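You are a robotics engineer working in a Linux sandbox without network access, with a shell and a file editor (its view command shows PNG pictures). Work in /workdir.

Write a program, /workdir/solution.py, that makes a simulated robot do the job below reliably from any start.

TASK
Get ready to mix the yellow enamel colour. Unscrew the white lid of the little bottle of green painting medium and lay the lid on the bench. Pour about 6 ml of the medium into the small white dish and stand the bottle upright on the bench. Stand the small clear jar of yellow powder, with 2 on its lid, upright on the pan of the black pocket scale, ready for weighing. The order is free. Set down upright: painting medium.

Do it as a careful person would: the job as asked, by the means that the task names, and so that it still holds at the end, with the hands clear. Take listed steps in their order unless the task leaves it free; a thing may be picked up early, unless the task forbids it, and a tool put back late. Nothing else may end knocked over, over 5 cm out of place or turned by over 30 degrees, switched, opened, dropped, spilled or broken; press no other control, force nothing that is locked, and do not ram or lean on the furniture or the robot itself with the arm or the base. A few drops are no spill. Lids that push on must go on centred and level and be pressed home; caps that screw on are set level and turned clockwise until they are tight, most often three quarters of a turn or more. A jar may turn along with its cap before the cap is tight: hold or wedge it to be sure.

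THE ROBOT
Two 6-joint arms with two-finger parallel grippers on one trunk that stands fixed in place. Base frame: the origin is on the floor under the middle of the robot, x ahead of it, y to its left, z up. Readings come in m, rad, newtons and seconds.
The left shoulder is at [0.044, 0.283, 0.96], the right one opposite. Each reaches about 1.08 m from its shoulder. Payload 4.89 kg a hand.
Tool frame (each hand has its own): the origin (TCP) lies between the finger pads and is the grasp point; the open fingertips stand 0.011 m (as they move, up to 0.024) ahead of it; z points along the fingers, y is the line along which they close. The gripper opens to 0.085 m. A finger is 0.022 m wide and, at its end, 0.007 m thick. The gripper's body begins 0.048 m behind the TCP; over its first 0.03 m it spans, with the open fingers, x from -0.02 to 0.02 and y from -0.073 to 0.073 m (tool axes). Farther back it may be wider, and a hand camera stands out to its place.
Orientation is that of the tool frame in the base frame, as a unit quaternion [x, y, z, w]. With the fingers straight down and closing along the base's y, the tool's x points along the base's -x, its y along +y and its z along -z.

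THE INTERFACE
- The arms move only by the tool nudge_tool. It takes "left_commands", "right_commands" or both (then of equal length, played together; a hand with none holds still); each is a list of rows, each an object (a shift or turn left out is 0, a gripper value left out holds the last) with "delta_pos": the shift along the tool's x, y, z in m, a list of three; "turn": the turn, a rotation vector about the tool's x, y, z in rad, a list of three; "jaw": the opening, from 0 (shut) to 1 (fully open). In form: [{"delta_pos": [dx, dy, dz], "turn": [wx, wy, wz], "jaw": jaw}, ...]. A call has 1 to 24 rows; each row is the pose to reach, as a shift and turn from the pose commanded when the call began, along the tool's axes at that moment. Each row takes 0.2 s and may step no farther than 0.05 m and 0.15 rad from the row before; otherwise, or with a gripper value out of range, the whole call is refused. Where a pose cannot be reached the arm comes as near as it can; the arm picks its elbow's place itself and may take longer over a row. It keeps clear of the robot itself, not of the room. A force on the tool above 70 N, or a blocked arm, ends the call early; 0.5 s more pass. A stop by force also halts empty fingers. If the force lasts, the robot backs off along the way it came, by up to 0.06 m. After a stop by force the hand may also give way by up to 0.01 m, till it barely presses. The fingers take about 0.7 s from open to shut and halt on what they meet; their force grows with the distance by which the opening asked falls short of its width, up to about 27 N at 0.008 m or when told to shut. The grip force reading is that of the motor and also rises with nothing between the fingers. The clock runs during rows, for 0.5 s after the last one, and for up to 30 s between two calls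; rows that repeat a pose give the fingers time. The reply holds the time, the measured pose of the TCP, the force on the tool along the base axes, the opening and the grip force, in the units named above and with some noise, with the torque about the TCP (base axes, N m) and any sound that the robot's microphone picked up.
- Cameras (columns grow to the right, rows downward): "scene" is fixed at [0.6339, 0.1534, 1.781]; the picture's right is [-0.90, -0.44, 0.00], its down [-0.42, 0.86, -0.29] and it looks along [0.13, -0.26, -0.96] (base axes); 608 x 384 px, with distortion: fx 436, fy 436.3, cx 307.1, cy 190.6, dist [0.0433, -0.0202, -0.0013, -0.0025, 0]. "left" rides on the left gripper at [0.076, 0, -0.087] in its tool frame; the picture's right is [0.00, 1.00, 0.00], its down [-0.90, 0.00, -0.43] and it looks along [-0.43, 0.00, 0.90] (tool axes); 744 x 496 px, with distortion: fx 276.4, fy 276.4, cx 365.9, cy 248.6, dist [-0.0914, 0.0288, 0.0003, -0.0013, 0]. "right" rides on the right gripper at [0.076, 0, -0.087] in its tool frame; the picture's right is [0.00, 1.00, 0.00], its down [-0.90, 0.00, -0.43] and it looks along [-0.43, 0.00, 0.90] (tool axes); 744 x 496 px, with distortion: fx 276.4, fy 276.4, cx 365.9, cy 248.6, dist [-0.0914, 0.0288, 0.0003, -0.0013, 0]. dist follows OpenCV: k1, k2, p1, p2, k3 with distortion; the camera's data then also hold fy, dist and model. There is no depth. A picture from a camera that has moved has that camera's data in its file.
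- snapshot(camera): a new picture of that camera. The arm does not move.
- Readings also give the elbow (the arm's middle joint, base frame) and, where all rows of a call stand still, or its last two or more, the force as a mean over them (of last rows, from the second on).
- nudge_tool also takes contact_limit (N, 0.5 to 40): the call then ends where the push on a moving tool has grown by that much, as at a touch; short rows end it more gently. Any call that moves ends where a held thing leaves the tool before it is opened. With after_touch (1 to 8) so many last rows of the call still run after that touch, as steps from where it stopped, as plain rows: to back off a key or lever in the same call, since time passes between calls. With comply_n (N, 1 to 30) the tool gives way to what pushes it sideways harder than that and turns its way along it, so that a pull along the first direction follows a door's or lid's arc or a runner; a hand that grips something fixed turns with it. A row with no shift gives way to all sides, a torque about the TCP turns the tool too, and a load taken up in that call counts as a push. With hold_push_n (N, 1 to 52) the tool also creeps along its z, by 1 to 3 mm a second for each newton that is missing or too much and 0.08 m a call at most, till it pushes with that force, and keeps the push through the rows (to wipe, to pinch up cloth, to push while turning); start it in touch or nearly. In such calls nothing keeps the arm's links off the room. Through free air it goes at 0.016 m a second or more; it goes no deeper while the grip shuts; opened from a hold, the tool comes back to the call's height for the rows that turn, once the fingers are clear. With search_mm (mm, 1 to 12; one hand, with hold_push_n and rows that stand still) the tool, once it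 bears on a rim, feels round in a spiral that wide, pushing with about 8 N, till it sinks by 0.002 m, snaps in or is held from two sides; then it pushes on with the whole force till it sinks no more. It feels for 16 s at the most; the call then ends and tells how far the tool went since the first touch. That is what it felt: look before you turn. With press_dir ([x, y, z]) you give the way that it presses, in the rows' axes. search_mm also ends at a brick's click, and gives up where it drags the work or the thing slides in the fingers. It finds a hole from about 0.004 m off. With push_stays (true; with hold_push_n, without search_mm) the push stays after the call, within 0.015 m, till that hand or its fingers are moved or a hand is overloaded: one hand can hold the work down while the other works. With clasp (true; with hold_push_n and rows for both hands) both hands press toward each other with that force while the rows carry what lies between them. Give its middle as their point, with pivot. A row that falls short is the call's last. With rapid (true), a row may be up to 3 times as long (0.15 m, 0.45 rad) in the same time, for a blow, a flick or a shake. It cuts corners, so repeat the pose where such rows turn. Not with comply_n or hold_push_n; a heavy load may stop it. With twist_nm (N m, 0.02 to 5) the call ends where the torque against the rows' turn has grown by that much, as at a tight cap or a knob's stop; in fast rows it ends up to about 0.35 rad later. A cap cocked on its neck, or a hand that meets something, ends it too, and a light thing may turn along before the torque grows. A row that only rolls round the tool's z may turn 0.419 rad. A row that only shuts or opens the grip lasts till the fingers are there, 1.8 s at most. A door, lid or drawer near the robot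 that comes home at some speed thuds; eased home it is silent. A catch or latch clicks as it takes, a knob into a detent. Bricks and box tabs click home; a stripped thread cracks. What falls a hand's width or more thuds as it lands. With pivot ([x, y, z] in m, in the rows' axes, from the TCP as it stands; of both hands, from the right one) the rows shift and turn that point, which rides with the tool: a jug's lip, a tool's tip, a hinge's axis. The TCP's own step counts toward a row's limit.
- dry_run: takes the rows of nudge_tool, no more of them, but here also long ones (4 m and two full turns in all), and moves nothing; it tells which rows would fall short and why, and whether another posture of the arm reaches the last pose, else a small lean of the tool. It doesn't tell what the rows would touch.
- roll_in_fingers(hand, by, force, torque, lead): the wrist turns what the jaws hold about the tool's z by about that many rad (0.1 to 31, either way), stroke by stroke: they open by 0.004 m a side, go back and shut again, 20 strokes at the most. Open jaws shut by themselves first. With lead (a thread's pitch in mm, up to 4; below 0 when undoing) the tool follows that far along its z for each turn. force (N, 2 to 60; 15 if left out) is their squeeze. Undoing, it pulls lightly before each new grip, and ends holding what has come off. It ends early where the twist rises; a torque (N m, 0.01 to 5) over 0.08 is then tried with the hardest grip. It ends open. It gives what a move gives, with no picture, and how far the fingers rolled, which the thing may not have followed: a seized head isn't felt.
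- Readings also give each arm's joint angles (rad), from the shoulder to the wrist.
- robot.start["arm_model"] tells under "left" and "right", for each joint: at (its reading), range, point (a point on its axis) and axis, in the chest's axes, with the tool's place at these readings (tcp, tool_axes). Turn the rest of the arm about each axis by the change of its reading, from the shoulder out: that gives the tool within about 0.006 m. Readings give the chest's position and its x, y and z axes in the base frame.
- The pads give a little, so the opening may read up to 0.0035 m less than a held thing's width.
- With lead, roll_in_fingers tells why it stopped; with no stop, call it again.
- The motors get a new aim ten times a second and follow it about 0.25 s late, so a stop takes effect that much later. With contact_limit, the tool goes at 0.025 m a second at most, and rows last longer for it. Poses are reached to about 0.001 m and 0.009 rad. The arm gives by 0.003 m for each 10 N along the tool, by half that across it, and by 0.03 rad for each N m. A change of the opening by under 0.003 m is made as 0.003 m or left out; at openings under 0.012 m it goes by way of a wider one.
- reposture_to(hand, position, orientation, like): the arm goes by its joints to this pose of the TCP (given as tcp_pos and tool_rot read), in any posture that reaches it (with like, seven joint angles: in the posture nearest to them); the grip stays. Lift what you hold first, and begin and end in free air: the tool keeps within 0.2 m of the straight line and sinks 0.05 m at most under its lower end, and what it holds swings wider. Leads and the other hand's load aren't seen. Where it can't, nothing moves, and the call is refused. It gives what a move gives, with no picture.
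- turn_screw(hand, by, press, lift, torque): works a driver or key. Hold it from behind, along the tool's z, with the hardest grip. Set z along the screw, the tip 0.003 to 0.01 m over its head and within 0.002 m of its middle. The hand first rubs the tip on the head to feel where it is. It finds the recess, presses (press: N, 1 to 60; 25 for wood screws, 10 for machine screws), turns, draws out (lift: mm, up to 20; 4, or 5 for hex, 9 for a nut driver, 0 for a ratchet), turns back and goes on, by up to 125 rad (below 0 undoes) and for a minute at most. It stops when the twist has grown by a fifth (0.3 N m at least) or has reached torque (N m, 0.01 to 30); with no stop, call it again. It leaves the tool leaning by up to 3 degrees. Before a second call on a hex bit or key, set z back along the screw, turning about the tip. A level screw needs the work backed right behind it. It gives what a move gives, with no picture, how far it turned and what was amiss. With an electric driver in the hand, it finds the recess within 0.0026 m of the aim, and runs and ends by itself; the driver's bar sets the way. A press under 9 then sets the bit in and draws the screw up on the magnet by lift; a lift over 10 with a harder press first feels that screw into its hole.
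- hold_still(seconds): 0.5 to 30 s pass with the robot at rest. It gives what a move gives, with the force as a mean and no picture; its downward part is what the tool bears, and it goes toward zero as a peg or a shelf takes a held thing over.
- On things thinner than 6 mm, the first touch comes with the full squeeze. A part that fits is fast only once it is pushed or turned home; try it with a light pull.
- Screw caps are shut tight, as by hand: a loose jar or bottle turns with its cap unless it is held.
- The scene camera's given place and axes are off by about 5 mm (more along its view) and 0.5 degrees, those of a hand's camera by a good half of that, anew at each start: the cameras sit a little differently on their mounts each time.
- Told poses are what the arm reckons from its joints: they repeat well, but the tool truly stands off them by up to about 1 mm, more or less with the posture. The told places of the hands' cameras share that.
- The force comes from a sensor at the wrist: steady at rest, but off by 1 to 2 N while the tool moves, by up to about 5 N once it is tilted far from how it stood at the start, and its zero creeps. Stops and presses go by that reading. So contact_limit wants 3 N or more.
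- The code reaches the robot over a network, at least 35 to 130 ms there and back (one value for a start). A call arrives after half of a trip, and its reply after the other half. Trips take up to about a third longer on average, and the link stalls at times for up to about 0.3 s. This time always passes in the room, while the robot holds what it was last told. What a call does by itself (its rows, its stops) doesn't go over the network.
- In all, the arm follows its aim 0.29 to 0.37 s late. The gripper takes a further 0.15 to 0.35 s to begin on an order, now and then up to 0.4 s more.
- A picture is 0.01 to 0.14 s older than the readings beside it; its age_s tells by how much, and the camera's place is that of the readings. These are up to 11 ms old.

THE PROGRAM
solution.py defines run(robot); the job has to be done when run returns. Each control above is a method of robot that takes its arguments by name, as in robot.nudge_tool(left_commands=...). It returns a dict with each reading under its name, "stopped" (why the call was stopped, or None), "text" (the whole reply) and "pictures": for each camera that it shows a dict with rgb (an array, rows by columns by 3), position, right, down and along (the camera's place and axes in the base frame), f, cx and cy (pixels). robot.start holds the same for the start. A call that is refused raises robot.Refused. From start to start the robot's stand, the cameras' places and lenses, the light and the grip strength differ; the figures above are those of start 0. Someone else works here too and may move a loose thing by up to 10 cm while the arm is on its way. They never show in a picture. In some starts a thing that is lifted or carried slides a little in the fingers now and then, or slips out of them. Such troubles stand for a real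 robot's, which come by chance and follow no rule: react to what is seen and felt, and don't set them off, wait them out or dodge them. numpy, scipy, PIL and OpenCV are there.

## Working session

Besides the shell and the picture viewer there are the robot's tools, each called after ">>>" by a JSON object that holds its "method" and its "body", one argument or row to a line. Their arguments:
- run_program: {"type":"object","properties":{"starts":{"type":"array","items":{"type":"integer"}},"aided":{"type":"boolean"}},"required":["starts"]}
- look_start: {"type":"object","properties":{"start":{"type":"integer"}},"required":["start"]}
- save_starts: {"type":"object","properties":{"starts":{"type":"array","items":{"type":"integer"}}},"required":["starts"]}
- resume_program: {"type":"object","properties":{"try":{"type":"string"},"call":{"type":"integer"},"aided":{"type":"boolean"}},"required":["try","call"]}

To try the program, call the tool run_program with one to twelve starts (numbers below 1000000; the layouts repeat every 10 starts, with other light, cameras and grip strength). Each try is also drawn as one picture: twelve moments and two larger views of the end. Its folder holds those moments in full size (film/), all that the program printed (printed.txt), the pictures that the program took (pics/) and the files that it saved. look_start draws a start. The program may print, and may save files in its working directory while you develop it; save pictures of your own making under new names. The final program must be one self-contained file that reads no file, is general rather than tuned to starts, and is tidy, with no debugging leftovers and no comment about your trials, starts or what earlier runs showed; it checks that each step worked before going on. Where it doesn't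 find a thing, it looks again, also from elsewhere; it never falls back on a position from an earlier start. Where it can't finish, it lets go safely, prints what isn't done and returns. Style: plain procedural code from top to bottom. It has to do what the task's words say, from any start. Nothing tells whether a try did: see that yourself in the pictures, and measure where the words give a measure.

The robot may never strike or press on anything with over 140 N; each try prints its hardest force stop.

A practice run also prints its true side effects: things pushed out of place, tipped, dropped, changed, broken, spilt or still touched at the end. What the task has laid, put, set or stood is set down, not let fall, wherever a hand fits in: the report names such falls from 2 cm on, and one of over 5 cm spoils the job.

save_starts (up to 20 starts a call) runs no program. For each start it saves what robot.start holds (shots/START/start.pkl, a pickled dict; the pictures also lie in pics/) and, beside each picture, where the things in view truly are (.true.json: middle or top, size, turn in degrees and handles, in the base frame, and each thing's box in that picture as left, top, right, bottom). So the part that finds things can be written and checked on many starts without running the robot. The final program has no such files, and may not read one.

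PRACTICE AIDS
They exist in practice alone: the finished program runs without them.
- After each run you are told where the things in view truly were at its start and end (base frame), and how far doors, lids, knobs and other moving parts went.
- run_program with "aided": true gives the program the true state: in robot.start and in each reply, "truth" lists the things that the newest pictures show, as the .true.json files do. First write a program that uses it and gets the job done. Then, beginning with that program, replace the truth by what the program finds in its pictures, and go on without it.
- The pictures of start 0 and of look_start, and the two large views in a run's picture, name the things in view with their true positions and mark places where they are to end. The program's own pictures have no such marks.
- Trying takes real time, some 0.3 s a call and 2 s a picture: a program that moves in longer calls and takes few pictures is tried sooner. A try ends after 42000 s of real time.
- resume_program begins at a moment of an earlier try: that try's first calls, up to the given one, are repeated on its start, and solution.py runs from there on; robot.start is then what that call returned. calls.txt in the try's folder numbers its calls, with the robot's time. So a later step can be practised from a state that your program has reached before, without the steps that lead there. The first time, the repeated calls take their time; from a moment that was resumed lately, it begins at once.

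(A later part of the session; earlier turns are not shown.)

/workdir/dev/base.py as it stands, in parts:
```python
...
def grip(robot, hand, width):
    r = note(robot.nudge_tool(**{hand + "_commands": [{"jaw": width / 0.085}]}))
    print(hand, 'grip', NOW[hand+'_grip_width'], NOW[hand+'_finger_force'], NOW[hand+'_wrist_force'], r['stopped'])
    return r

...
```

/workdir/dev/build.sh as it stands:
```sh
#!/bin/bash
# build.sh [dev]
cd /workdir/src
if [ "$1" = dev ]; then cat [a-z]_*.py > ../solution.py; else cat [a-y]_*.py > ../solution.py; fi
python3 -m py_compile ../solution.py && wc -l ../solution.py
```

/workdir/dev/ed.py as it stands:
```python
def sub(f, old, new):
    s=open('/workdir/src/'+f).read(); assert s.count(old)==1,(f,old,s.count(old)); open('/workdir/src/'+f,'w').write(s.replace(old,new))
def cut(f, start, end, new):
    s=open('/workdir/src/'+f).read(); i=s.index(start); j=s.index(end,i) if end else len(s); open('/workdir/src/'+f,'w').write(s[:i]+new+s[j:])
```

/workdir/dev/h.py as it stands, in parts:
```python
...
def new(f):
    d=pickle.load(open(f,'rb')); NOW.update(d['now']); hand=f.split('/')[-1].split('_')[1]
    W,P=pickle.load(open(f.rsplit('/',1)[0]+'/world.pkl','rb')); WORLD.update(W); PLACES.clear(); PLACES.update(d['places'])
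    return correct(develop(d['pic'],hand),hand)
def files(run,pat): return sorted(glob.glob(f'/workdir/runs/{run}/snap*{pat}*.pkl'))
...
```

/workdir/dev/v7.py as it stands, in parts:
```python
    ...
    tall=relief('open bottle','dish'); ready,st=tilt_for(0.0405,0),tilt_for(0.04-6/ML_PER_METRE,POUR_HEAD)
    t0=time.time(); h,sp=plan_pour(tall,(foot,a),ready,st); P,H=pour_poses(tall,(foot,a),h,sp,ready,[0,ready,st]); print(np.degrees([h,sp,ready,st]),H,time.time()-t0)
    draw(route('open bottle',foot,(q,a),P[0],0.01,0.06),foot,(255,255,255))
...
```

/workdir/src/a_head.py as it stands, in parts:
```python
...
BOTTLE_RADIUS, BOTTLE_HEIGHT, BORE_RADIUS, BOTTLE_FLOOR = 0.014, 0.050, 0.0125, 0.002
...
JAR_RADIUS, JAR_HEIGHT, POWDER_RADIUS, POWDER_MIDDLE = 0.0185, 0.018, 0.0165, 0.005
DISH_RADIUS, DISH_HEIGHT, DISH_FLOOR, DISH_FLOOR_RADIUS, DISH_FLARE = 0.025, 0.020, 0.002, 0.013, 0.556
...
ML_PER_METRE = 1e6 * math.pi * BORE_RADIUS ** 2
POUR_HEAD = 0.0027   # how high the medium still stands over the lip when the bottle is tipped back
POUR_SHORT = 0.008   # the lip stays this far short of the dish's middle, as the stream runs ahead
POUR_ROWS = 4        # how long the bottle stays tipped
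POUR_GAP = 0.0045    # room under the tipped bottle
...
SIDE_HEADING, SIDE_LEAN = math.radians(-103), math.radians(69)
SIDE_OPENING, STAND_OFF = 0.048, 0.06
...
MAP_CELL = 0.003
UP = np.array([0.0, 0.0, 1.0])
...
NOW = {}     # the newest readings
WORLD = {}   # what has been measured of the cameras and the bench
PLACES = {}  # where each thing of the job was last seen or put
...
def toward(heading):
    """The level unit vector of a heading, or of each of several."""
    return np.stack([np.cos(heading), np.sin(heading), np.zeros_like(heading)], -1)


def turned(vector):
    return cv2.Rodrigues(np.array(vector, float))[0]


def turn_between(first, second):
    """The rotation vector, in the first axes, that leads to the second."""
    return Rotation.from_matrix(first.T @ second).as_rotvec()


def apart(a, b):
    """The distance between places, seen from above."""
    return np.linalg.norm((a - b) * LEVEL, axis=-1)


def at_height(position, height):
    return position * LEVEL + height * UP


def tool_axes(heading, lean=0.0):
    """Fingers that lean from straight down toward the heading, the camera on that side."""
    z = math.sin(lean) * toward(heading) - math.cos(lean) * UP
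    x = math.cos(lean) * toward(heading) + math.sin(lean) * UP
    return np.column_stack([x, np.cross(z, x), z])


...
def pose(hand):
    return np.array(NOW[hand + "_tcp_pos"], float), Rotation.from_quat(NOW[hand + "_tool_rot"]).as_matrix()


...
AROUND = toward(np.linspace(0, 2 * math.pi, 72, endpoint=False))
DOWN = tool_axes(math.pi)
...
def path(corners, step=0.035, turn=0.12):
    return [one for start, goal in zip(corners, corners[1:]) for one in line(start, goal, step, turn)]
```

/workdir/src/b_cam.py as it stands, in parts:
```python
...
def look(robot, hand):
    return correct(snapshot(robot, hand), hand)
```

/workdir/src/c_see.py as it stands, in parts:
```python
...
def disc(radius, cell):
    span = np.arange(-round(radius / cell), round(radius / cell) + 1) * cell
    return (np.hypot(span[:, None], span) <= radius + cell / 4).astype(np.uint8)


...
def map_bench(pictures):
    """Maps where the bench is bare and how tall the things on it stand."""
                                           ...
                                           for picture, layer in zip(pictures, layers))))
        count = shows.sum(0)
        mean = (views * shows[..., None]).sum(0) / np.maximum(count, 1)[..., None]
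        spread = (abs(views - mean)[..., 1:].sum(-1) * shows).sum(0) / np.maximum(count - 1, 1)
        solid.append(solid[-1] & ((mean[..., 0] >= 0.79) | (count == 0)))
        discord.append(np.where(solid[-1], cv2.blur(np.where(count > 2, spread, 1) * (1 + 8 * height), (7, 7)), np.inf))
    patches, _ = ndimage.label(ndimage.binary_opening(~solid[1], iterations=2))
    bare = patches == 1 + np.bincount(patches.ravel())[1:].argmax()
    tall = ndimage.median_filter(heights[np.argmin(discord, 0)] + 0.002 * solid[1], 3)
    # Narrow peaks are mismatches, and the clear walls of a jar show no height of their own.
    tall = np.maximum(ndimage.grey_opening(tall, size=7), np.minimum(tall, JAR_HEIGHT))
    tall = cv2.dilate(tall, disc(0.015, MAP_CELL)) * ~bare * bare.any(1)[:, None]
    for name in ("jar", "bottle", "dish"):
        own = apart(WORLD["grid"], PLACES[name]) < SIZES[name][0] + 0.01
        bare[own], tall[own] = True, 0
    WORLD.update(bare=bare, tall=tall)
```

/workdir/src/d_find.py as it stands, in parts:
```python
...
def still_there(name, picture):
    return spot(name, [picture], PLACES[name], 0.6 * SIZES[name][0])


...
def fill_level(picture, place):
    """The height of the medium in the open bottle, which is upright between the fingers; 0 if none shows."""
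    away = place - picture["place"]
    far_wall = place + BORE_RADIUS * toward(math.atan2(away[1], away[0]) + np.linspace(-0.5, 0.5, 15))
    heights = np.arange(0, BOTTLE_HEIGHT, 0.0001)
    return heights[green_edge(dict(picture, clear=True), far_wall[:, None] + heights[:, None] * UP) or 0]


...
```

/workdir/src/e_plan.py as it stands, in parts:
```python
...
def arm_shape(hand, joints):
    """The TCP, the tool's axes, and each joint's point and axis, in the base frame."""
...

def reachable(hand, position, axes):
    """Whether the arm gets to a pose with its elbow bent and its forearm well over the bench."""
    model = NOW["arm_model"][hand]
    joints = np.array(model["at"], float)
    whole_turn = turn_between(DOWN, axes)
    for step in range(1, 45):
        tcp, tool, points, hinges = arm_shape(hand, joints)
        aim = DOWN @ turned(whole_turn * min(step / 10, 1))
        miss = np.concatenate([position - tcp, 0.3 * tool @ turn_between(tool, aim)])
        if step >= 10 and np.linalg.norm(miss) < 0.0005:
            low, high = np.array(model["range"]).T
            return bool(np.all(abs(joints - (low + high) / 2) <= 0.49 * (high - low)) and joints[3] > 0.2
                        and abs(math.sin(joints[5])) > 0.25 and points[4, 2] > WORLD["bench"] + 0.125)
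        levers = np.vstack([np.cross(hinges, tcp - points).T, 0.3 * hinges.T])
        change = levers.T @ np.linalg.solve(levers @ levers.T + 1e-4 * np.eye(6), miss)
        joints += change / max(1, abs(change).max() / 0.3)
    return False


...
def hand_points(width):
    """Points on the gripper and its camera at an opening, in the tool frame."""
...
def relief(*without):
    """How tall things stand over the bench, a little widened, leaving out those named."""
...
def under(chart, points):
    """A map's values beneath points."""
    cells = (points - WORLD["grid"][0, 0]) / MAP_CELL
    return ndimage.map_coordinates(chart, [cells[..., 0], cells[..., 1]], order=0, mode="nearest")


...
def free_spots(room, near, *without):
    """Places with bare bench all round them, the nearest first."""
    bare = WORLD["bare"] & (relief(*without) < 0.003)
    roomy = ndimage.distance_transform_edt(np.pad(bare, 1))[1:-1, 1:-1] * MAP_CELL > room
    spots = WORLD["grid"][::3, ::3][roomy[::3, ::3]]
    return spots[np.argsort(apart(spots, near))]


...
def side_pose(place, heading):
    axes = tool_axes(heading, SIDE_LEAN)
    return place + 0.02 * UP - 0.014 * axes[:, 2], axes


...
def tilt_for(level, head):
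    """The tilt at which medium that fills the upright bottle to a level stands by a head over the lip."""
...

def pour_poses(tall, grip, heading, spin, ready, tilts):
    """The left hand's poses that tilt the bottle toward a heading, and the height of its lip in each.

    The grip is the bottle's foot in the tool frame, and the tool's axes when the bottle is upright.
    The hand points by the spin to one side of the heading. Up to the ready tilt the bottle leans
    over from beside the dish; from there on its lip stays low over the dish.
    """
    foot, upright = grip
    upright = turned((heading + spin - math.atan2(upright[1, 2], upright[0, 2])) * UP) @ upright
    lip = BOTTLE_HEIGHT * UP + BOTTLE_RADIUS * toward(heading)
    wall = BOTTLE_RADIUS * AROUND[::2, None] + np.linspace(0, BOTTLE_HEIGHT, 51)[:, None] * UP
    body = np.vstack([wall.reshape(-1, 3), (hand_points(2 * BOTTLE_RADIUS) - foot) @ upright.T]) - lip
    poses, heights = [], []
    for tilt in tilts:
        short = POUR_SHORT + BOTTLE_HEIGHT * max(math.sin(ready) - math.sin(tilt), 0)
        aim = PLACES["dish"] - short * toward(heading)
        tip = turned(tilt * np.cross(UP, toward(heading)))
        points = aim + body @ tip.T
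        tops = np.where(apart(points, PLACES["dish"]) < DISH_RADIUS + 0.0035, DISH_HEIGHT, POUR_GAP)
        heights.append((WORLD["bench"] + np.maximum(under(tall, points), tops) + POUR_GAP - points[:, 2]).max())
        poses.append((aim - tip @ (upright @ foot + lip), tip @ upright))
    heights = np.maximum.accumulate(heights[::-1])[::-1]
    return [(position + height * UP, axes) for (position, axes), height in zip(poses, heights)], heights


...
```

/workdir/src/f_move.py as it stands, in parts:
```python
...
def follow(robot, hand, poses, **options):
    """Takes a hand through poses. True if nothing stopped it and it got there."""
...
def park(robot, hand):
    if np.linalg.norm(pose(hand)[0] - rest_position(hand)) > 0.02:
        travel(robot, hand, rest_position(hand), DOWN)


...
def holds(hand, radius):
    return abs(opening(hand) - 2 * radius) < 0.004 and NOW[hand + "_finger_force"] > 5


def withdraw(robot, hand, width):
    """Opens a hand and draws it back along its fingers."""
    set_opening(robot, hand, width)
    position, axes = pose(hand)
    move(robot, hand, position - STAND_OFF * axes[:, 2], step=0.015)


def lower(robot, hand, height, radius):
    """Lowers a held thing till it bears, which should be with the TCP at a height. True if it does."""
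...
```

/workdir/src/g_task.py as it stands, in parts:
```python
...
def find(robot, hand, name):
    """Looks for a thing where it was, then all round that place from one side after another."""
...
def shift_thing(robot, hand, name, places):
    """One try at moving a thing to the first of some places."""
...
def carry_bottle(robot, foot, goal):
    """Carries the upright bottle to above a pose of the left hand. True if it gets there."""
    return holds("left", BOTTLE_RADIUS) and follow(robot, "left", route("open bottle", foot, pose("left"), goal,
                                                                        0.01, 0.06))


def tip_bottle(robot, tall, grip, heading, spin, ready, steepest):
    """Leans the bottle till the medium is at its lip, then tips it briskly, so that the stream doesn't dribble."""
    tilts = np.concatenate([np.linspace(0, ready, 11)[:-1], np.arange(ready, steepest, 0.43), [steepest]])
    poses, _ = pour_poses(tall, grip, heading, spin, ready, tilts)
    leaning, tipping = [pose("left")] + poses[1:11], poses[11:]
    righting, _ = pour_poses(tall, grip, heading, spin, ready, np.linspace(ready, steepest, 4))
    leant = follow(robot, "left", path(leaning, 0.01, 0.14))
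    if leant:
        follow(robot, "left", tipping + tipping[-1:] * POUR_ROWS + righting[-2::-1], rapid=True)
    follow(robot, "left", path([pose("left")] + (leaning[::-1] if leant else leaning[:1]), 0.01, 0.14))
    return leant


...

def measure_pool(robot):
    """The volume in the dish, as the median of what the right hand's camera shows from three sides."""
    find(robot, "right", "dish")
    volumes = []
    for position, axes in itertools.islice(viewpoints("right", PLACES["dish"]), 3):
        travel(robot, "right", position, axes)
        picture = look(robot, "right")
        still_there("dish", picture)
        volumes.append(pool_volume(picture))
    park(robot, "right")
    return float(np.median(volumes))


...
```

View /workdir/pics/m.png

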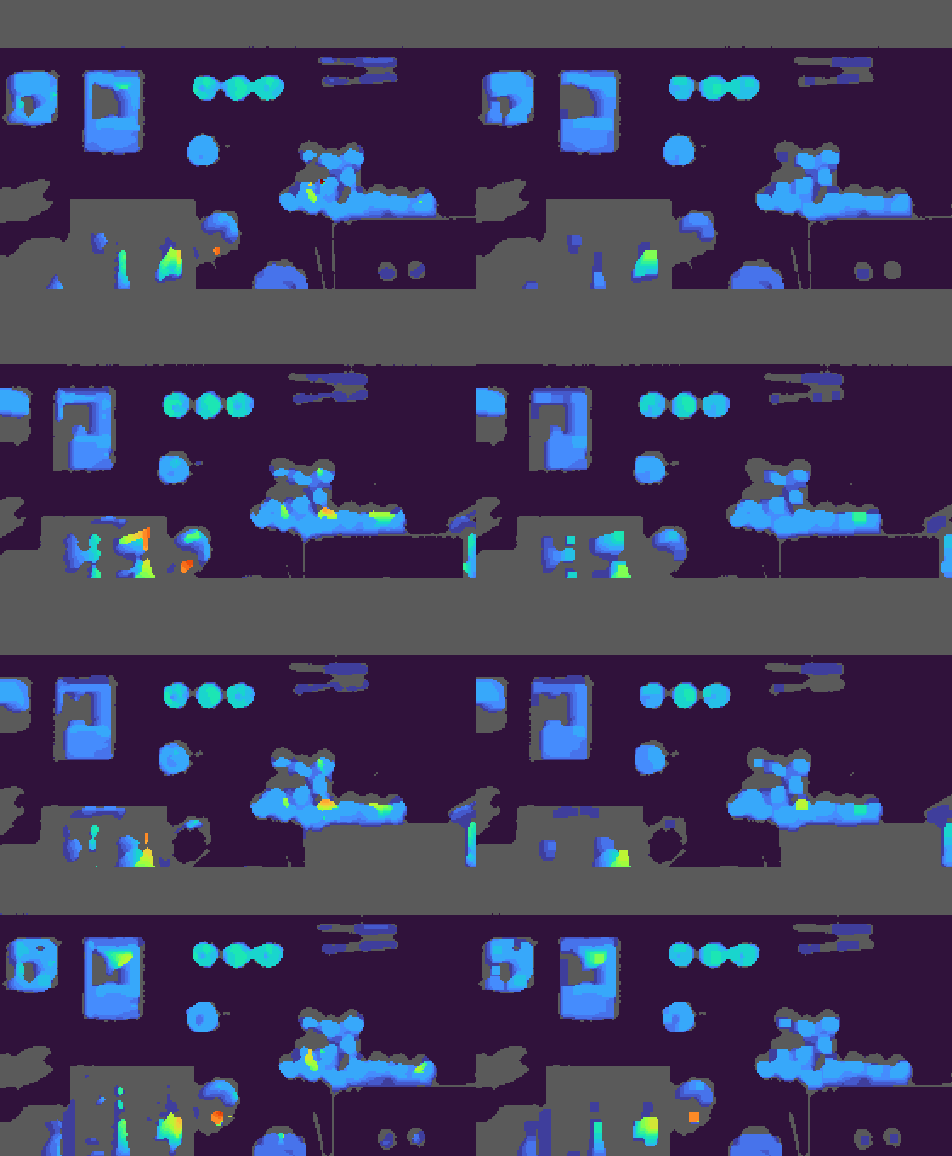

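```bash
cd /workdir; cat > dev/v9.py <<'E'
exec(open('/workdir/dev/h.py').read())
def ik(hand, position, axes):
    model = NOW["arm_model"][hand]
    joints = np.array(model["at"], float)
    whole_turn = turn_between(DOWN, axes)
    for step in range(1, 45):
        tcp, tool, points, hinges = arm_shape(hand, joints)
        aim = DOWN @ turned(whole_turn * min(step / 10, 1))
        miss = np.concatenate([position - tcp, 0.3 * tool @ turn_between(tool, aim)])
        if step >= 10 and np.linalg.norm(miss) < 0.0005: return joints, points
        levers = np.vstack([np.cross(hinges, tcp - points).T, 0.3 * hinges.T])
        change = levers.T @ np.linalg.solve(levers @ levers.T + 1e-4 * np.eye(6), miss)
        joints += change / max(1, abs(change).max() / 0.3)
    return None
if __name__=='__main__':
  for r in ['014_start10']:
    ps=[new(f) for f in files(r,'survey')[:12]]; new(files(r,'012')[0]); map_bench(ps)
    hd=math.radians(-95)
    PLACES['open bottle']=PLACES.pop('bottle'); q,a=side_pose(PLACES['open bottle'],hd); foot=(PLACES['open bottle']-q)@a
    print(ik('left',q,a))
    tall=relief('open bottle','dish'); ready,st=tilt_for(0.0405,0),tilt_for(0.04-6/ML_PER_METRE,POUR_HEAD)
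    for h in (-115,-95,-85,-75,-65,-55,-45,-35,-25):
      for sp in (-36,-18,0):
        P,H=pour_poses(tall,(foot,a),math.radians(h),math.radians(sp),ready,[0,ready,st]); o=f'{h} {sp} {(H*1000).round()}'
        for p in P:
            s=ik('left',*p); o+=' | none' if s is None else f' | el {s[0][3]:.2f} w {s[0][5]:.2f} z {s[1][4,2]-0.8:.3f}'
        print(o)
E
python3 dev/v9.py
```

```text
(array([0.0262, 0.9412, 0.    , 1.4383, 2.222 , 0.3708, 1.402 ]), array([[0.0602, 0.42  , 0.9601],
       [0.0566, 0.2821, 0.9601],
       [0.0566, 0.2821, 0.9601],
       [0.4035, 0.404 , 1.2103],
       [0.674 , 0.3968, 0.9267],
       [0.6706, 0.2698, 0.9267],
       [0.7612, 0.1742, 0.8752]]))
-115 -36 [62. 55. 42.] | none | none | none
-115 -18 [62. 51. 33.] | none | none | none
-115 0 [62. 51. 33.] | none | none | none
-95 -36 [60. 55. 42.] | none | none | none
-95 -18 [62. 51. 33.] | none | none | none
-95 0 [62. 51. 33.] | el 0.88 w 0.37 z 0.112 | el 0.65 w 1.03 z 0.241 | none
-85 -36 [60. 55. 42.] | none | none | none
-85 -18 [62. 51. 33.] | el 0.72 w 0.38 z 0.147 | none | none
-85 0 [62. 51. 33.] | el 1.05 w 0.43 z 0.073 | el 0.83 w 1.06 z 0.231 | none
-75 -36 [60. 55. 42.] | el 0.40 w 0.43 z 0.171 | none | none
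-75 -18 [62. 51. 33.] | el 1.00 w 0.37 z 0.102 | el -0.56 w 0.97 z 0.246 | none
-75 0 [59. 51. 33.] | el 1.16 w 0.55 z 0.047 | el 0.96 w 1.11 z 0.221 | el 0.24 w 1.54 z 0.287
-65 -36 [59. 55. 42.] | el 0.88 w 0.37 z 0.134 | none | none
-65 -18 [59. 51. 33.] | el 1.13 w 0.45 z 0.063 | el 0.79 w 0.98 z 0.234 | none
-65 0 [59. 51. 33.] | el 1.26 w 0.72 z 0.036 | el 1.06 w 1.18 z 0.213 | el 0.33 w 1.54 z 0.286
-55 -36 [59. 55. 42.] | el 1.09 w 0.39 z 0.088 | el 0.55 w 0.84 z 0.238 | none
-55 -18 [59. 51. 33.] | el 1.23 w 0.59 z 0.043 | el 0.94 w 1.01 z 0.222 | none
-55 0 [59. 51. 33.] | el 1.34 w 0.91 z 0.031 | el 1.12 w 1.26 z 0.207 | el 0.39 w 1.55 z 0.286
-45 -36 [59. 55. 42.] | el 1.19 w 0.49 z 0.056 | el 0.81 w 0.84 z 0.222 | none
-45 -18 [59. 51. 33.] | el 1.31 w 0.77 z 0.034 | el 1.05 w 1.07 z 0.211 | none
-45 0 [59. 51. 33.] | el 1.39 w 1.13 z 0.028 | el 1.16 w 1.36 z 0.203 | el 0.43 w 1.56 z 0.285
-35 -36 [59. 55. 42.] | el 1.26 w 0.64 z 0.040 | el 0.97 w 0.87 z 0.206 | none
-35 -18 [59. 51. 33.] | el 1.37 w 0.97 z 0.030 | el 1.12 w 1.14 z 0.202 | el 0.32 w 1.28 z 0.283
-35 0 [61. 51. 33.] | el 1.41 w 1.36 z 0.029 | el 1.17 w 1.47 z 0.200 | el 0.44 w 1.56 z 0.285
-25 -36 [59. 55. 42.] | el 1.33 w 0.83 z 0.033 | el 1.09 w 0.92 z 0.192 | el -0.38 w 1.00 z 0.269
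-25 -18 [61. 51. 33.] | el 1.40 w 1.19 z 0.030 | el 1.17 w 1.24 z 0.196 | el 0.49 w 1.28 z 0.278
-25 0 [68. 51. 33.] | el 1.40 w 1.59 z 0.036 | el 1.16 w 1.58 z 0.200 | el 0.43 w 1.57 z 0.285
```

```bash
cd /workdir; sed -i 's/for h in (-115,-95,-85,-75,-65,-55,-45,-35,-25)/for h in (-145,-135,-125,-115,-105,-95,-85,-75,-65)/; s/for sp in (-36,-18,0)/for sp in (6,12,18,24,30)/' dev/v9.py; python3 dev/v9.py | tail -45
```

```text
-145 6 [62. 51. 33.] | none | none | none
-145 12 [62. 51. 33.] | none | none | none
-145 18 [62. 51. 33.] | none | none | el 0.42 w 1.39 z 0.256
-145 24 [62. 51. 33.] | none | none | el 0.63 w 1.34 z 0.239
-145 30 [62. 51. 39.] | none | el 0.39 w 0.89 z 0.223 | el 0.77 w 1.30 z 0.226
-135 6 [62. 51. 33.] | none | none | none
-135 12 [62. 51. 33.] | none | none | el -0.24 w 1.46 z 0.268
-135 18 [62. 51. 33.] | none | none | el 0.54 w 1.43 z 0.253
-135 24 [62. 51. 33.] | none | el -0.47 w 0.94 z 0.228 | el 0.72 w 1.41 z 0.236
-135 30 [62. 51. 39.] | none | el 0.68 w 0.92 z 0.210 | el 0.85 w 1.38 z 0.222
-125 6 [62. 51. 33.] | none | none | none
-125 12 [62. 51. 33.] | none | el -0.18 w 0.99 z 0.248 | el 0.40 w 1.49 z 0.266
-125 18 [62. 51. 33.] | none | el -0.53 w 0.98 z 0.233 | el 0.63 w 1.48 z 0.251
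-125 24 [62. 51. 33.] | el -0.51 w 0.37 z 0.138 | el 0.72 w 0.97 z 0.216 | el 0.79 w 1.47 z 0.233
-125 30 [62. 51. 39.] | el -0.70 w 0.37 z 0.111 | el 0.86 w 0.97 z 0.198 | el 0.91 w 1.47 z 0.220
-115 6 [62. 51. 33.] | none | el -0.29 w 1.01 z 0.251 | el -0.02 w 1.53 z 0.278
-115 12 [62. 51. 33.] | el -0.49 w 0.38 z 0.147 | el 0.58 w 1.00 z 0.237 | el 0.49 w 1.53 z 0.265
-115 18 [62. 51. 33.] | el -0.72 w 0.37 z 0.121 | el 0.76 w 1.01 z 0.222 | el 0.69 w 1.54 z 0.250
-115 24 [62. 51. 33.] | el 0.84 w 0.38 z 0.095 | el 0.89 w 1.02 z 0.205 | el 0.83 w 1.55 z 0.232
-115 30 [65. 51. 39.] | el 0.91 w 0.43 z 0.075 | el 0.99 w 1.05 z 0.188 | el 0.94 w 1.56 z 0.219
-105 6 [62. 51. 33.] | el -0.73 w 0.37 z 0.131 | el 0.62 w 1.02 z 0.240 | el 0.27 w 1.54 z 0.278
-105 12 [62. 51. 33.] | el 0.86 w 0.37 z 0.103 | el 0.78 w 1.04 z 0.226 | el 0.56 w 1.56 z 0.265
-105 18 [65. 51. 33.] | el 0.94 w 0.41 z 0.082 | el 0.91 w 1.06 z 0.211 | el 0.73 w 1.59 z 0.250
-105 24 [65. 51. 33.] | el 1.00 w 0.47 z 0.065 | el 1.01 w 1.10 z 0.196 | el 0.85 w 1.62 z 0.233
-105 30 [65. 51. 39.] | el 1.05 w 0.55 z 0.053 | el 1.09 w 1.15 z 0.180 | el 0.95 w 1.66 z 0.220
-95 6 [62. 51. 33.] | el 0.97 w 0.39 z 0.087 | el 0.81 w 1.05 z 0.229 | el 0.38 w 1.56 z 0.277
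-95 12 [62. 51. 33.] | el 1.03 w 0.45 z 0.068 | el 0.93 w 1.09 z 0.216 | el 0.60 w 1.60 z 0.265
-95 18 [62. 51. 33.] | el 1.07 w 0.52 z 0.054 | el 1.02 w 1.14 z 0.203 | el 0.74 w 1.65 z 0.250
-95 24 [62. 51. 33.] | el 1.12 w 0.61 z 0.046 | el 1.10 w 1.20 z 0.189 | el 0.86 w 1.69 z 0.234
-95 30 [62. 51. 39.] | el 1.17 w 0.70 z 0.040 | el 1.16 w 1.26 z 0.175 | el 0.94 w 1.75 z 0.222
-85 6 [62. 51. 33.] | el 1.10 w 0.49 z 0.058 | el 0.94 w 1.10 z 0.220 | el 0.44 w 1.58 z 0.277
-85 12 [62. 51. 33.] | el 1.14 w 0.58 z 0.048 | el 1.03 w 1.16 z 0.208 | el 0.62 w 1.64 z 0.266
-85 18 [62. 51. 33.] | el 1.19 w 0.67 z 0.041 | el 1.10 w 1.23 z 0.196 | el 0.74 w 1.70 z 0.252
-85 24 [59. 51. 33.] | el 1.23 w 0.78 z 0.034 | el 1.16 w 1.31 z 0.184 | el 0.84 w 1.76 z 0.237
-85 30 [59. 51. 39.] | el 1.27 w 0.89 z 0.031 | el 1.20 w 1.39 z 0.171 | el 0.91 w 1.83 z 0.225
-75 6 [59. 51. 33.] | el 1.20 w 0.64 z 0.040 | el 1.04 w 1.17 z 0.212 | el 0.48 w 1.60 z 0.278
-75 12 [59. 51. 33.] | el 1.25 w 0.75 z 0.035 | el 1.11 w 1.25 z 0.202 | el 0.62 w 1.67 z 0.267
-75 18 [59. 51. 33.] | el 1.28 w 0.86 z 0.032 | el 1.16 w 1.34 z 0.192 | el 0.72 w 1.75 z 0.255
-75 24 [59. 51. 33.] | el 1.32 w 0.97 z 0.030 | el 1.19 w 1.43 z 0.181 | el 0.80 w 1.82 z 0.241
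-75 30 [59. 51. 39.] | el 1.34 w 1.10 z 0.028 | el 1.21 w 1.53 z 0.170 | el 0.86 w 1.91 z 0.231
-65 6 [59. 51. 33.] | el 1.30 w 0.82 z 0.033 | el 1.11 w 1.26 z 0.206 | el 0.50 w 1.62 z 0.278
-65 12 [59. 51. 33.] | el 1.33 w 0.94 z 0.030 | el 1.15 w 1.35 z 0.198 | el 0.60 w 1.70 z 0.269
-65 18 [59. 51. 33.] | el 1.36 w 1.06 z 0.029 | el 1.18 w 1.45 z 0.189 | el 0.68 w 1.79 z 0.259
-65 24 [59. 51. 33.] | el 1.37 w 1.19 z 0.028 | el 1.20 w 1.56 z 0.180 | el 0.74 w 1.88 z 0.246
-65 30 [59. 51. 39.] | el 1.38 w 1.32 z 0.027 | el 1.21 w 1.66 z 0.170 | el 0.78 w 1.97 z 0.238
```

```bash
cd /workdir; python3 - <<'E'
exec(open('/workdir/dev/ed.py').read())
sub('e_plan.py','def reachable(hand, position, axes):','def reachable(hand, position, axes, bend=0.2):')
sub('e_plan.py','joints[3] > 0.2','joints[3] > bend')
sub('e_plan.py','WORLD["bench"] + 0.125)','WORLD["bench"] + 0.12)')
sub('e_plan.py','''        joints += change / max(1, abs(change).max() / 0.3)
''','''        joints += change / max(1, abs(change).max() / 0.3)
        joints[3] = max(joints[3], 0.15)
''')
cut('e_plan.py','def pour_poses',None,'''def heading_of(axes):
    return math.atan2(axes[1, 2], axes[0, 2])


def pour_poses(tall, grip, plan, ready, tilts):
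    """The left hand's poses that tilt the bottle over the dish, and the height of its lip in each.

    The grip is the bottle's foot in the tool frame, and the tool's axes when the bottle is upright.
    The plan is the heading of the tilt, and those of the hand at the outset and from the ready tilt
    on. Up to that tilt the bottle leans over from beside the dish; then its lip stays low over it.
    """
    (foot, upright), (heading, outset, facing) = grip, plan
    lip = BOTTLE_HEIGHT * UP + BOTTLE_RADIUS * toward(heading)
    wall = (BOTTLE_RADIUS * AROUND[::2, None] + np.linspace(0, BOTTLE_HEIGHT, 51)[:, None] * UP).reshape(-1, 3)
    hand = hand_points(2 * BOTTLE_RADIUS) - foot
    poses, heights = [], []
    for tilt in tilts:
        axes = turned((np.interp(tilt, [ready / 3, ready], [outset, facing]) - heading_of(upright)) * UP) @ upright
        short = POUR_SHORT + BOTTLE_HEIGHT * max(math.sin(ready) - math.sin(tilt), 0)
        aim = PLACES["dish"] - short * toward(heading)
        tip = turned(tilt * np.cross(UP, toward(heading)))
        points = aim + (np.vstack([wall, hand @ axes.T]) - lip) @ tip.T
        tops = np.where(apart(points, PLACES["dish"]) < DISH_RADIUS + 0.0035, DISH_HEIGHT, POUR_GAP)
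        heights.append((WORLD["bench"] + np.maximum(under(tall, points), tops) + POUR_GAP - points[:, 2]).max())
        poses.append((aim - tip @ (axes @ foot + lip), tip @ axes))
    heights = np.maximum.accumulate(heights[::-1])[::-1]
    return [(position + height * UP, axes) for (position, axes), height in zip(poses, heights)], heights


def plan_pour(tall, grip, ready, steepest):
    """Of the pours within reach, the plan of that with the lowest lip; None if there is none."""
    own = heading_of(grip[1])
    options = []
    for heading in own + np.radians(np.arange(-60, 61, 10)):
        outsets = (outset for outset in own + np.radians(sorted(range(-50, 51, 2), key=abs)) if reachable(
            "left", *pour_poses(tall, grip, (heading, outset, outset), ready, [0])[0][0], bend=0.5))
        for outset in itertools.islice(outsets, 1):
            for spin in np.radians(np.arange(-36, 37, 6)):
                plan = (heading, outset, heading + spin)
                poses, heights = pour_poses(tall, grip, plan, ready, [0, ready / 2, ready, steepest])
                cost = heights @ [0.1, 0, 0.3, 0.6] + 0.003 * abs(heading + spin - outset) + 0.006 * abs(spin)
                options.append((cost, plan, poses))
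    return next((plan for _, plan, poses in sorted(options, key=lambda option: option[0])
                 if all(reachable("left", *one, bend=0.5) for one in poses[1:])), None)


''')
cut('g_task.py','def tip_bottle','def measure_pool','''def tip_bottle(robot, tall, grip, plan, ready, steepest):
    """Leans the bottle till the medium is at its lip, then tips it briskly, so that the stream doesn't dribble."""
    tilts = np.concatenate([np.linspace(0, ready, 11)[1:-1], np.arange(ready, steepest, 0.43), [steepest]])
    poses = [pose("left")] + pour_poses(tall, grip, plan, ready, tilts)[0]
    leaning, tipping = poses[:11], poses[11:]
    righting = pour_poses(tall, grip, plan, ready, np.linspace(ready, steepest, 4))[0][-2::-1]
    leant = follow(robot, "left", path(leaning, 0.015, 0.14))
    if leant:
        follow(robot, "left", tipping + tipping[-1:] * POUR_ROWS + righting, rapid=True)
    follow(robot, "left", path([pose("left")] + (leaning[::-1] if leant else leaning[:1]), 0.015, 0.14))
    return leant


def stand_bottle(robot, foot, upright):
    """Stands the bottle back where it stood, lets go and sees that it stands."""
    standing = PLACES["open bottle"] - upright @ foot
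    carry_bottle(robot, foot, (standing, upright))
    if holds("left", BOTTLE_RADIUS):
        lower(robot, "left", standing[2], BOTTLE_RADIUS)
    PLACES["open bottle"] = at_height(pose("left")[0] + pose("left")[1] @ foot, WORLD["bench"])
    withdraw(robot, "left", SIDE_OPENING)
    if not still_there("open bottle", look(robot, "left")):
        find(robot, "left", "open bottle")
    park(robot, "left")


def fetch_dish(robot):
    """Brings the dish within the left arm's reach with the right hand."""
    shift_thing(robot, "right", "dish", (place for place in free_spots(0.036, PLACES["dish"], "dish")
                                         if reachable("left", place + 0.04 * UP, tool_axes(SIDE_HEADING))))


def pour_once(robot, wanted):
    """Pours down to a level and stands the bottle back. False if it came to no pouring."""
    position, upright = pose("left")
    foot = (PLACES["open bottle"] - position) @ upright
    shown = fill_level(look(robot, "left"), PLACES["open bottle"])
    tall = relief("open bottle", "dish")
    ready, steepest = tilt_for(WORLD["level"] + 0.0005, 0), tilt_for(wanted, POUR_HEAD)
    plan = plan_pour(tall, (foot, upright), ready, steepest)
    poured = False
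    if plan and carry_bottle(robot, foot, pour_poses(tall, (foot, upright), plan, ready, [0, ready])[0][0]):
        # Where the bottle has slid down in the fingers, the medium seems to stand that much lower.
        picture = look(robot, "left")
        slid = np.clip(shown - fill_level(picture, pose("left")[0] + pose("left")[1] @ foot), 0, 0.025)
        foot = foot - slid * UP @ upright
        if slid < 0.01 and holds("left", BOTTLE_RADIUS) and still_there("dish", picture):
            poured = tip_bottle(robot, tall, (foot, upright), plan, ready, steepest)
    stand_bottle(robot, foot, upright)
    if plan is None:
        fetch_dish(robot)
    return poured


''')
E
dev/build.sh dev; sed -i 's/h,sp=plan_pour/plan=plan_pour/; s/(foot,a),h,sp,ready/(foot,a),plan,ready/; s/\[h,sp,ready,st\]/[*plan,ready,st]/' dev/v7.py; python3 dev/v7.py 014_start8 014_start10 014_start13 014_start14
```

```text
1198 ../solution.py
[12, 12, 12, 12, 12, 12, 14, 24, 34, 34, 34, 34, 34, 34, 34, 34, 34, 34, 34, 34, 24, 14, 14, 12, 12, 12, 12, 12, 12, 12, 12, 12, 12, 12, 23, 34, 34, 34, 34, 34, 34, 34, 34]
0.054105281829833984
014_start8 side 0.007946587191232868 -95.0
[-95.     -95.     -95.      37.234   66.5802] [0.0623 0.0507 0.0332] 0.5328452587127686
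[6, 12, 12, 14, 14, 14, 14, 14, 14, 14, 12, 12, 12, 12, 12, 14, 14, 14, 14]
[6, 6, 6, 6, 6, 6, 6, 6, 6, 6]
[12, 12, 12, 12, 12, 14, 24, 34, 34, 34, 34, 34, 34, 30, 30, 34, 34, 34, 34, 34, 24, 14, 12, 12, 12, 12, 12, 12, 12, 12, 12, 12, 12, 21, 30, 34, 34, 34, 34, 34, 34, 31]
0.05540156364440918
014_start10 side 0.003522622234144568 -95.0
[-105.      -97.      -93.       37.234    66.5802] [0.0624 0.0507 0.0332] 1.5715599060058594
[6, 12, 12, 12, 12, 12, 12, 12, 12, 12, 12, 12, 12, 12, 14, 14, 14, 14, 14, 14]
[6, 6, 6, 6, 6, 6, 6, 6, 6, 6]
[12, 12, 12, 12, 12, 14, 14, 24, 34, 34, 34, 34, 34, 30, 30, 34, 34, 34, 34, 34, 34, 24, 14, 12, 12, 12, 12, 12, 12, 12, 12, 12, 12, 12, 21, 31, 31, 31, 31, 31, 31, 31, 31]
0.06451225280761719
014_start13 side 0.0007261758546860397 -95.0
[-105.      -97.      -93.       37.234    66.5802] [0.0624 0.0507 0.0332] 1.8981401920318604
[6, 12, 12, 12, 12, 12, 12, 12, 12, 12, 14, 14, 14, 14, 14, 14, 14, 14, 14]
[6, 6, 6, 6, 6, 6, 6, 6, 6, 6]
[12, 12, 12, 12, 12, 12, 14, 24, 34, 34, 34, 34, 34, 30, 30, 34, 34, 34, 34, 34, 34, 24, 14, 12, 12, 12, 12, 12, 12, 12, 12, 12, 12, 12, 21, 30, 31, 31, 31, 31, 31, 31, 31]
0.04421281814575195
014_start14 side 0.003522622234144568 -95.0
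[-95.     -99.     -95.      37.234   66.5802] [0.0623 0.0507 0.0332] 0.6470608711242676
[6, 12, 12, 12, 12, 12, 12, 12, 12, 12, 12, 14, 14, 14, 14, 14, 14, 14, 14]
[6, 6, 6, 6, 6, 6, 6, 6, 6, 6]
```

View /workdir/pics/m.png

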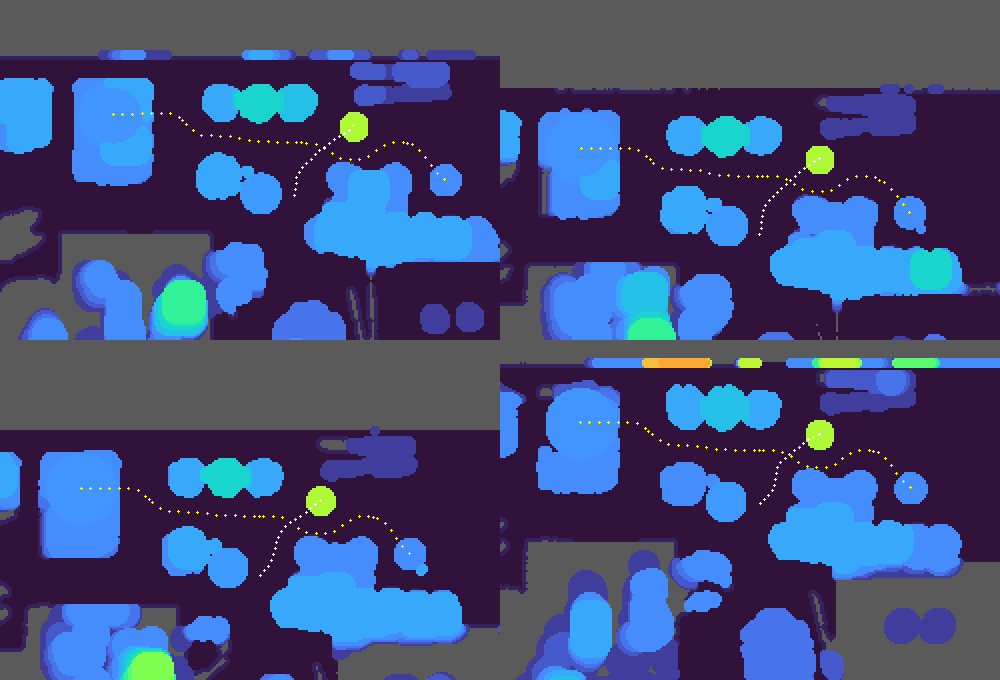

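```bash
cd /workdir; python3 - <<'E'
exec(open('/workdir/dev/ed.py').read())
cut('c_see.py','    tall = ndimage.median_filter','    for name in','''    edge = (bare.mean(1) > 0.3).argmax() + 2
    tall = ndimage.median_filter(heights[np.argmin(discord, 0)] + 0.002 * solid[1], 3)
    bare[:edge], tall[:edge] = False, 0
    # Narrow peaks are mismatches, and the clear walls of a jar show no height of their own.
    tall = np.maximum(ndimage.grey_opening(tall, size=7), np.minimum(tall, JAR_HEIGHT))
    tall = cv2.dilate(tall, disc(0.015, MAP_CELL)) * ~bare
''')
E
dev/build.sh dev
```

```text
1200 ../solution.py
```

>>> {"method": "run_program", "body": {
  "starts": [9,14,8],
  "aided": true
}}

```text
start 9: the program ran to its end; ended at 321 s after 169 calls; force stops 0; side effects: jar was pushed out of place; picture: runs/022_start9/film.png
truly, at the start (base frame, m): painting medium bottle middle [0.75, 0.03, 0.825], turned -90.0 degrees; white mixing dish middle [0.85, -0.11, 0.81], turned -90.0 degrees; work bench top [0.93, 0.2, 0.8], turned -90.0 degrees; yellow powder jar middle [0.831, 0.167, 0.809], turned -90.0 degrees; scale pan top [0.735, -0.33, 0.819], turned -90.0 degrees; mixing spatula middle [0.668, 0.097, 0.804], turned -92.0 degrees; sky blue paint pot lid middle [0.715, -0.172, 0.827], turned -90.0 degrees; powder spoon middle [0.7, 0.101, 0.803], turned -86.0 degrees; leaf green paint pot lid middle [0.715, -0.116, 0.827], turned -90.0 degrees; sky blue paint pot middle [0.715, -0.172, 0.815], turned -90.0 degrees; painting medium bottle lid middle [0.75, 0.03, 0.846], turned -90.0 degrees; leaf green paint pot middle [0.715, -0.116, 0.815], turned -90.0 degrees; red paint pot lid middle [0.715, -0.06, 0.827], turned -90.0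 degrees; jar lid middle [0.831, 0.167, 0.815], turned -90.0 degrees; red paint pot middle [0.715, -0.06, 0.815], turned -90.0 degrees; jar lid middle [0.831, 0.09, 0.815], turned -90.0 degrees
truly, at the end (base frame, m): painting medium bottle middle [0.751, 0.028, 0.825], turned -88.0 degrees; white mixing dish middle [0.85, -0.11, 0.81], turned -90.0 degrees; work bench top [0.93, 0.2, 0.8], turned -90.0 degrees; yellow powder jar middle [0.731, -0.33, 0.828], turned -90.0 degrees; scale pan top [0.735, -0.33, 0.819], turned -90.0 degrees; distilled water bottle lid middle [0.695, -0.59, 0.93], turned -90.0 degrees; jar lid middle [0.731, -0.33, 0.834], turned -90.0 degrees; distilled water bottle middle [0.695, -0.59, 0.867], turned -90.0 degrees; firing timer middle [0.73, -0.47, 0.81], turned -90.0 degrees; timer dial middle [0.746, -0.481, 0.827], turned to 0.0 degrees (shut 0.0, open 300.0); timer start key middle [0.758, -0.446, 0.819], slid to -0.0 (shut 0.0, open 0.002); pocket scale middle [0.755, -0.33, 0.809], turned -90.0 degrees; sky blue paint pot lid middle [0.715, -0.172, 0.827], turned -90.0 degrees; scale power key middle [0.801, -0.362, 0.815], slid to -0.0 (shut 0.0, open 0.002); sky blue paint pot middle [0.715, -0.172, 0.815], turned -90.0 degrees
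truly, parts that move: scale tare key slides from 0 (shut) to 2 (open) mm: -0 at the start, -0 to -0 on the way, -0 at the end; scale power key slides from 0 (shut) to 2 (open) mm: -0 at the start, -0 to -0 on the way, -0 at the end; timer start key slides from 0 (shut) to 2 (open) mm: -0 at the start, -0 to -0 on the way, -0 at the end; timer dial turns from 0 (shut) to 300 (open) degrees: 0 at the start, 0 to 0 on the way, 0 at the end
le | violet blue powder jar [0.88  0.084 0.809] tilt 0 yaw -86.0 [] 
294.4 #27 open bottle OK 0.43 [0.7488 0.0323 0.7997] 1 0.0084
304.1 #28 dish OK 0.80 [ 0.8495 -0.111   0.7997] 1 0.015
306.5 #29 dish OK 0.76 [ 0.85   -0.111   0.7997] 1 0.015
306.5 pool_volume 7.22
310.8 #30 dish OK 0.79 [ 0.8495 -0.1115  0.7997] 1 0.015
310.8 pool_volume 6.85
316.8 #31 dish OK 0.80 [ 0.8495 -0.111   0.7997] 1 0.015
316.8 pool_volume 7.60
321.0 attempt True
                                                                                                                                                                                                                                                                                                                                                                                                                                                                                                                                                                                                                                                                                                                                                                                                                                                                                                                                                                                                                                                                                                                                                                                                                                                                                                                                                                                                                                                                                                                                                                      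                                                                                                                                                                                                                                                                                                                                                                                                                                                                                                           END 321.0 [True, True, True, 7.22, 6.85, 7.6, True]

start 14: the program ran to its end; ended at 295 s after 154 calls; force stops 0; side effects: none; picture: runs/022_start14/film.png
truly, at the start (base frame, m): painting medium bottle middle [0.65, 0.03, 0.825], turned -90.0 degrees; white mixing dish middle [0.75, -0.11, 0.81], turned -90.0 degrees; work bench top [0.83, 0.2, 0.8], turned -90.0 degrees; yellow powder jar middle [0.731, 0.167, 0.809], turned -90.0 degrees; scale pan top [0.635, -0.33, 0.819], turned -90.0 degrees; sky blue paint pot lid middle [0.615, -0.172, 0.827], turned -90.0 degrees; scale tare key middle [0.701, -0.298, 0.815], slid to -0.0 (shut 0.0, open 0.002); pocket scale middle [0.655, -0.33, 0.809], turned -90.0 degrees; sky blue paint pot middle [0.615, -0.172, 0.815], turned -90.0 degrees; scale power key middle [0.701, -0.362, 0.815], slid to -0.0 (shut 0.0, open 0.002); leaf green paint pot lid middle [0.615, -0.116, 0.827], turned -90.0 degrees; blue mixing dish middle [0.725, -0.175, 0.81], turned -90.0 degrees; leaf green paint pot middle [0.615, -0.116, 0.815], turned -90.0 degrees; timer start key middle [0.658, -0.446, 0.819], slid to -0.0 (shut 0.0, open 0.002); red paint pot lid middle [0.615, -0.06, 0.827], turned -90.0 degrees;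 red paint pot middle [0.615, -0.06, 0.815], turned -90.0 degrees
truly, at the end (base frame, m): painting medium bottle middle [0.65, 0.03, 0.825], turned -90.0 degrees; white mixing dish middle [0.75, -0.11, 0.81], turned -90.0 degrees; work bench top [0.83, 0.2, 0.8], turned -90.0 degrees; yellow powder jar middle [0.634, -0.331, 0.828], turned -90.0 degrees; scale pan top [0.635, -0.33, 0.819], turned -90.0 degrees; distilled water bottle lid middle [0.595, -0.59, 0.93], turned -90.0 degrees; jar lid middle [0.634, -0.331, 0.834], turned -90.0 degrees; distilled water bottle middle [0.595, -0.59, 0.867], turned -90.0 degrees; timer dial middle [0.646, -0.481, 0.827], turned to 0.0 degrees (shut 0.0, open 300.0); firing timer middle [0.63, -0.47, 0.81], turned -90.0 degrees; timer start key middle [0.658, -0.446, 0.819], slid to -0.0 (shut 0.0, open 0.002); pocket scale middle [0.655, -0.33, 0.809], turned -90.0 degrees; scale power key middle [0.701, -0.362, 0.815], slid to -0.0 (shut 0.0, open 0.002); sky blue paint pot lid middle [0.615, -0.172, 0.827], turned -90.0 degrees; scale tare key middle [0.701, -0.298, 0.815], slid to -0.0 (shut 0.0, open 0.002); clear flux jar lid middle [0.74, 0.515, 0.839], turned -90.0 degrees
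truly, parts that move: scale tare key slides from 0 (shut) to 2 (open) mm: -0 at the start, -0 to -0 on the way, -0 at the end; scale power key slides from 0 (shut) to 2 (open) mm: -0 at the start, -0 to -0 on the way, -0 at the end; timer start key slides from 0 (shut) to 2 (open) mm: -0 at the start, -0 to -0 on the way, -0 at the end; timer dial turns from 0 (shut) to 300 (open) degrees: 0 at the start, 0 to 0 on the way, 0 at the end
g | painting medium bottle [0.65  0.03  0.825] tilt 0 yaw -90.0 [] 
268.9 #25 open bottle OK 0.45 [0.6485 0.0328 0.7997] 1 0.0084
278.5 #26 dish OK 0.74 [ 0.7515 -0.111   0.7997] 1 0.015
280.9 #27 dish OK 0.74 [ 0.751  -0.1105  0.7997] 1 0.015
280.9 pool_volume 7.22
285.2 #28 dish OK 0.79 [ 0.751  -0.111   0.7997] 1 0.015
285.2 pool_volume 7.03
291.3 #29 dish OK 0.79 [ 0.7515 -0.111   0.7997] 1 0.015
291.3 pool_volume 7.79
295.1 attempt True
                                                                                                                                                                                                                                                                                                                                                                                                                                                                                                                                                                                                                                                                                                                                                                                                                                                                                                                                                                                                                                                                                                                                                                                                                                                                                                                                                                                                                                                                                                                                                                       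                                                                                                                                                                                                                                                                                                                                                                                                                                                                                                          END 295.1 [True, True, True, 7.22, 7.03, 7.79, True]

start 8: the program ran to its end; ended at 337 s after 172 calls; force stops 0; side effects: jar was pushed out of place; picture: runs/022_start8/film.png
truly, at the start (base frame, m): painting medium bottle middle [0.7, 0.08, 0.825], turned -90.0 degrees; white mixing dish middle [0.8, -0.06, 0.81], turned -90.0 degrees; work bench top [0.88, 0.25, 0.8], turned -90.0 degrees; yellow powder jar middle [0.781, 0.217, 0.809], turned -90.0 degrees; scale pan top [0.685, -0.28, 0.819], turned -90.0 degrees; powder spoon middle [0.65, 0.151, 0.803], turned -86.0 degrees; mixing spatula middle [0.618, 0.147, 0.804], turned -92.0 degrees; jar lid middle [0.781, 0.217, 0.815], turned -90.0 degrees; painting medium bottle lid middle [0.7, 0.08, 0.846], turned -90.0 degrees; jar lid middle [0.781, 0.14, 0.815], turned -90.0 degrees; jar lid middle [0.861, 0.262, 0.815], turned -90.0 degrees; red powder jar middle [0.781, 0.14, 0.809], turned -90.0 degrees; sky blue paint pot lid middle [0.665, -0.122, 0.827], turned -90.0 degrees; jar lid middle [0.859, 0.224, 0.815], turned -90.0 degrees; cobalt blue powder jar middle [0.861, 0.262, 0.809], turned -90.0 degrees; jar lid middle [0.855, 0.186, 0.815], turned -90.0 degrees
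truly, at the end (base frame, m): painting medium bottle middle [0.699, 0.08, 0.825], turned -88.0 degrees; white mixing dish middle [0.8, -0.06, 0.81], turned -90.0 degrees; work bench top [0.88, 0.25, 0.8], turned -90.0 degrees; yellow powder jar middle [0.683, -0.28, 0.828], turned -90.0 degrees; scale pan top [0.685, -0.28, 0.819], turned -90.0 degrees; distilled water bottle lid middle [0.645, -0.54, 0.93], turned -90.0 degrees; distilled water bottle middle [0.645, -0.54, 0.867], turned -90.0 degrees; timer dial middle [0.696, -0.431, 0.827], turned to 0.0 degrees (shut 0.0, open 300.0); firing timer middle [0.68, -0.42, 0.81], turned -90.0 degrees; jar lid middle [0.683, -0.28, 0.834], turned -90.0 degrees; timer start key middle [0.708, -0.396, 0.819], slid to -0.0 (shut 0.0, open 0.002); pocket scale middle [0.705, -0.28, 0.809], turned -90.0 degrees; mixing spatula middle [0.618, 0.147, 0.804], turned -92.0 degrees; powder spoon middle [0.65, 0.151, 0.803], turned -86.0 degrees; scale power key middle [0.751, -0.312, 0.815], slid to -0.0 (shut 0.0, open 0.002); sponge middle [0.75, -0.53, 0.816]
truly, parts that move: scale tare key slides from 0 (shut) to 2 (open) mm: -0 at the start, -0 to -0 on the way, -0 at the end; scale power key slides from 0 (shut) to 2 (open) mm: -0 at the start, -0 to -0 on the way, -0 at the end; timer start key slides from 0 (shut) to 2 (open) mm: -0 at the start, -0 to -0 on the way, -0 at the end; timer dial turns from 0 (shut) to 300 (open) degrees: 0 at the start, 0 to 0 on the way, 0 at the end
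tle | violet blue powder jar [0.843 0.134 0.809] tilt 0 yaw -85.0 [] 
308.8 #28 open bottle OK 0.44 [0.6972 0.0841 0.7992] 1 0.0084
318.9 #29 dish OK 0.71 [ 0.7995 -0.06    0.7992] 1 0.015
321.6 #30 dish OK 0.72 [ 0.799  -0.06    0.7992] 1 0.015
321.6 pool_volume 7.40
326.0 #31 dish OK 0.77 [ 0.799  -0.06    0.7992] 1 0.015
326.0 pool_volume 6.66
332.2 #32 dish OK 0.78 [ 0.799  -0.06    0.7992] 1 0.015
332.2 pool_volume 7.40
336.6 attempt True
                                                                                                                                                                                                                                                                                                                                                                                                                                                                                                                                                                                                                                                                                                                                                                                                                                                                                                                                                                                                                                                                                                                                                                                                                                                                                                                                                                                                                                                                                                                                                                                                                                                                                                                                                                                                                                                                                                                                                                                                                                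                                                 END 336.6 [True, True, True, 7.4, 6.66, 7.4, True]
```

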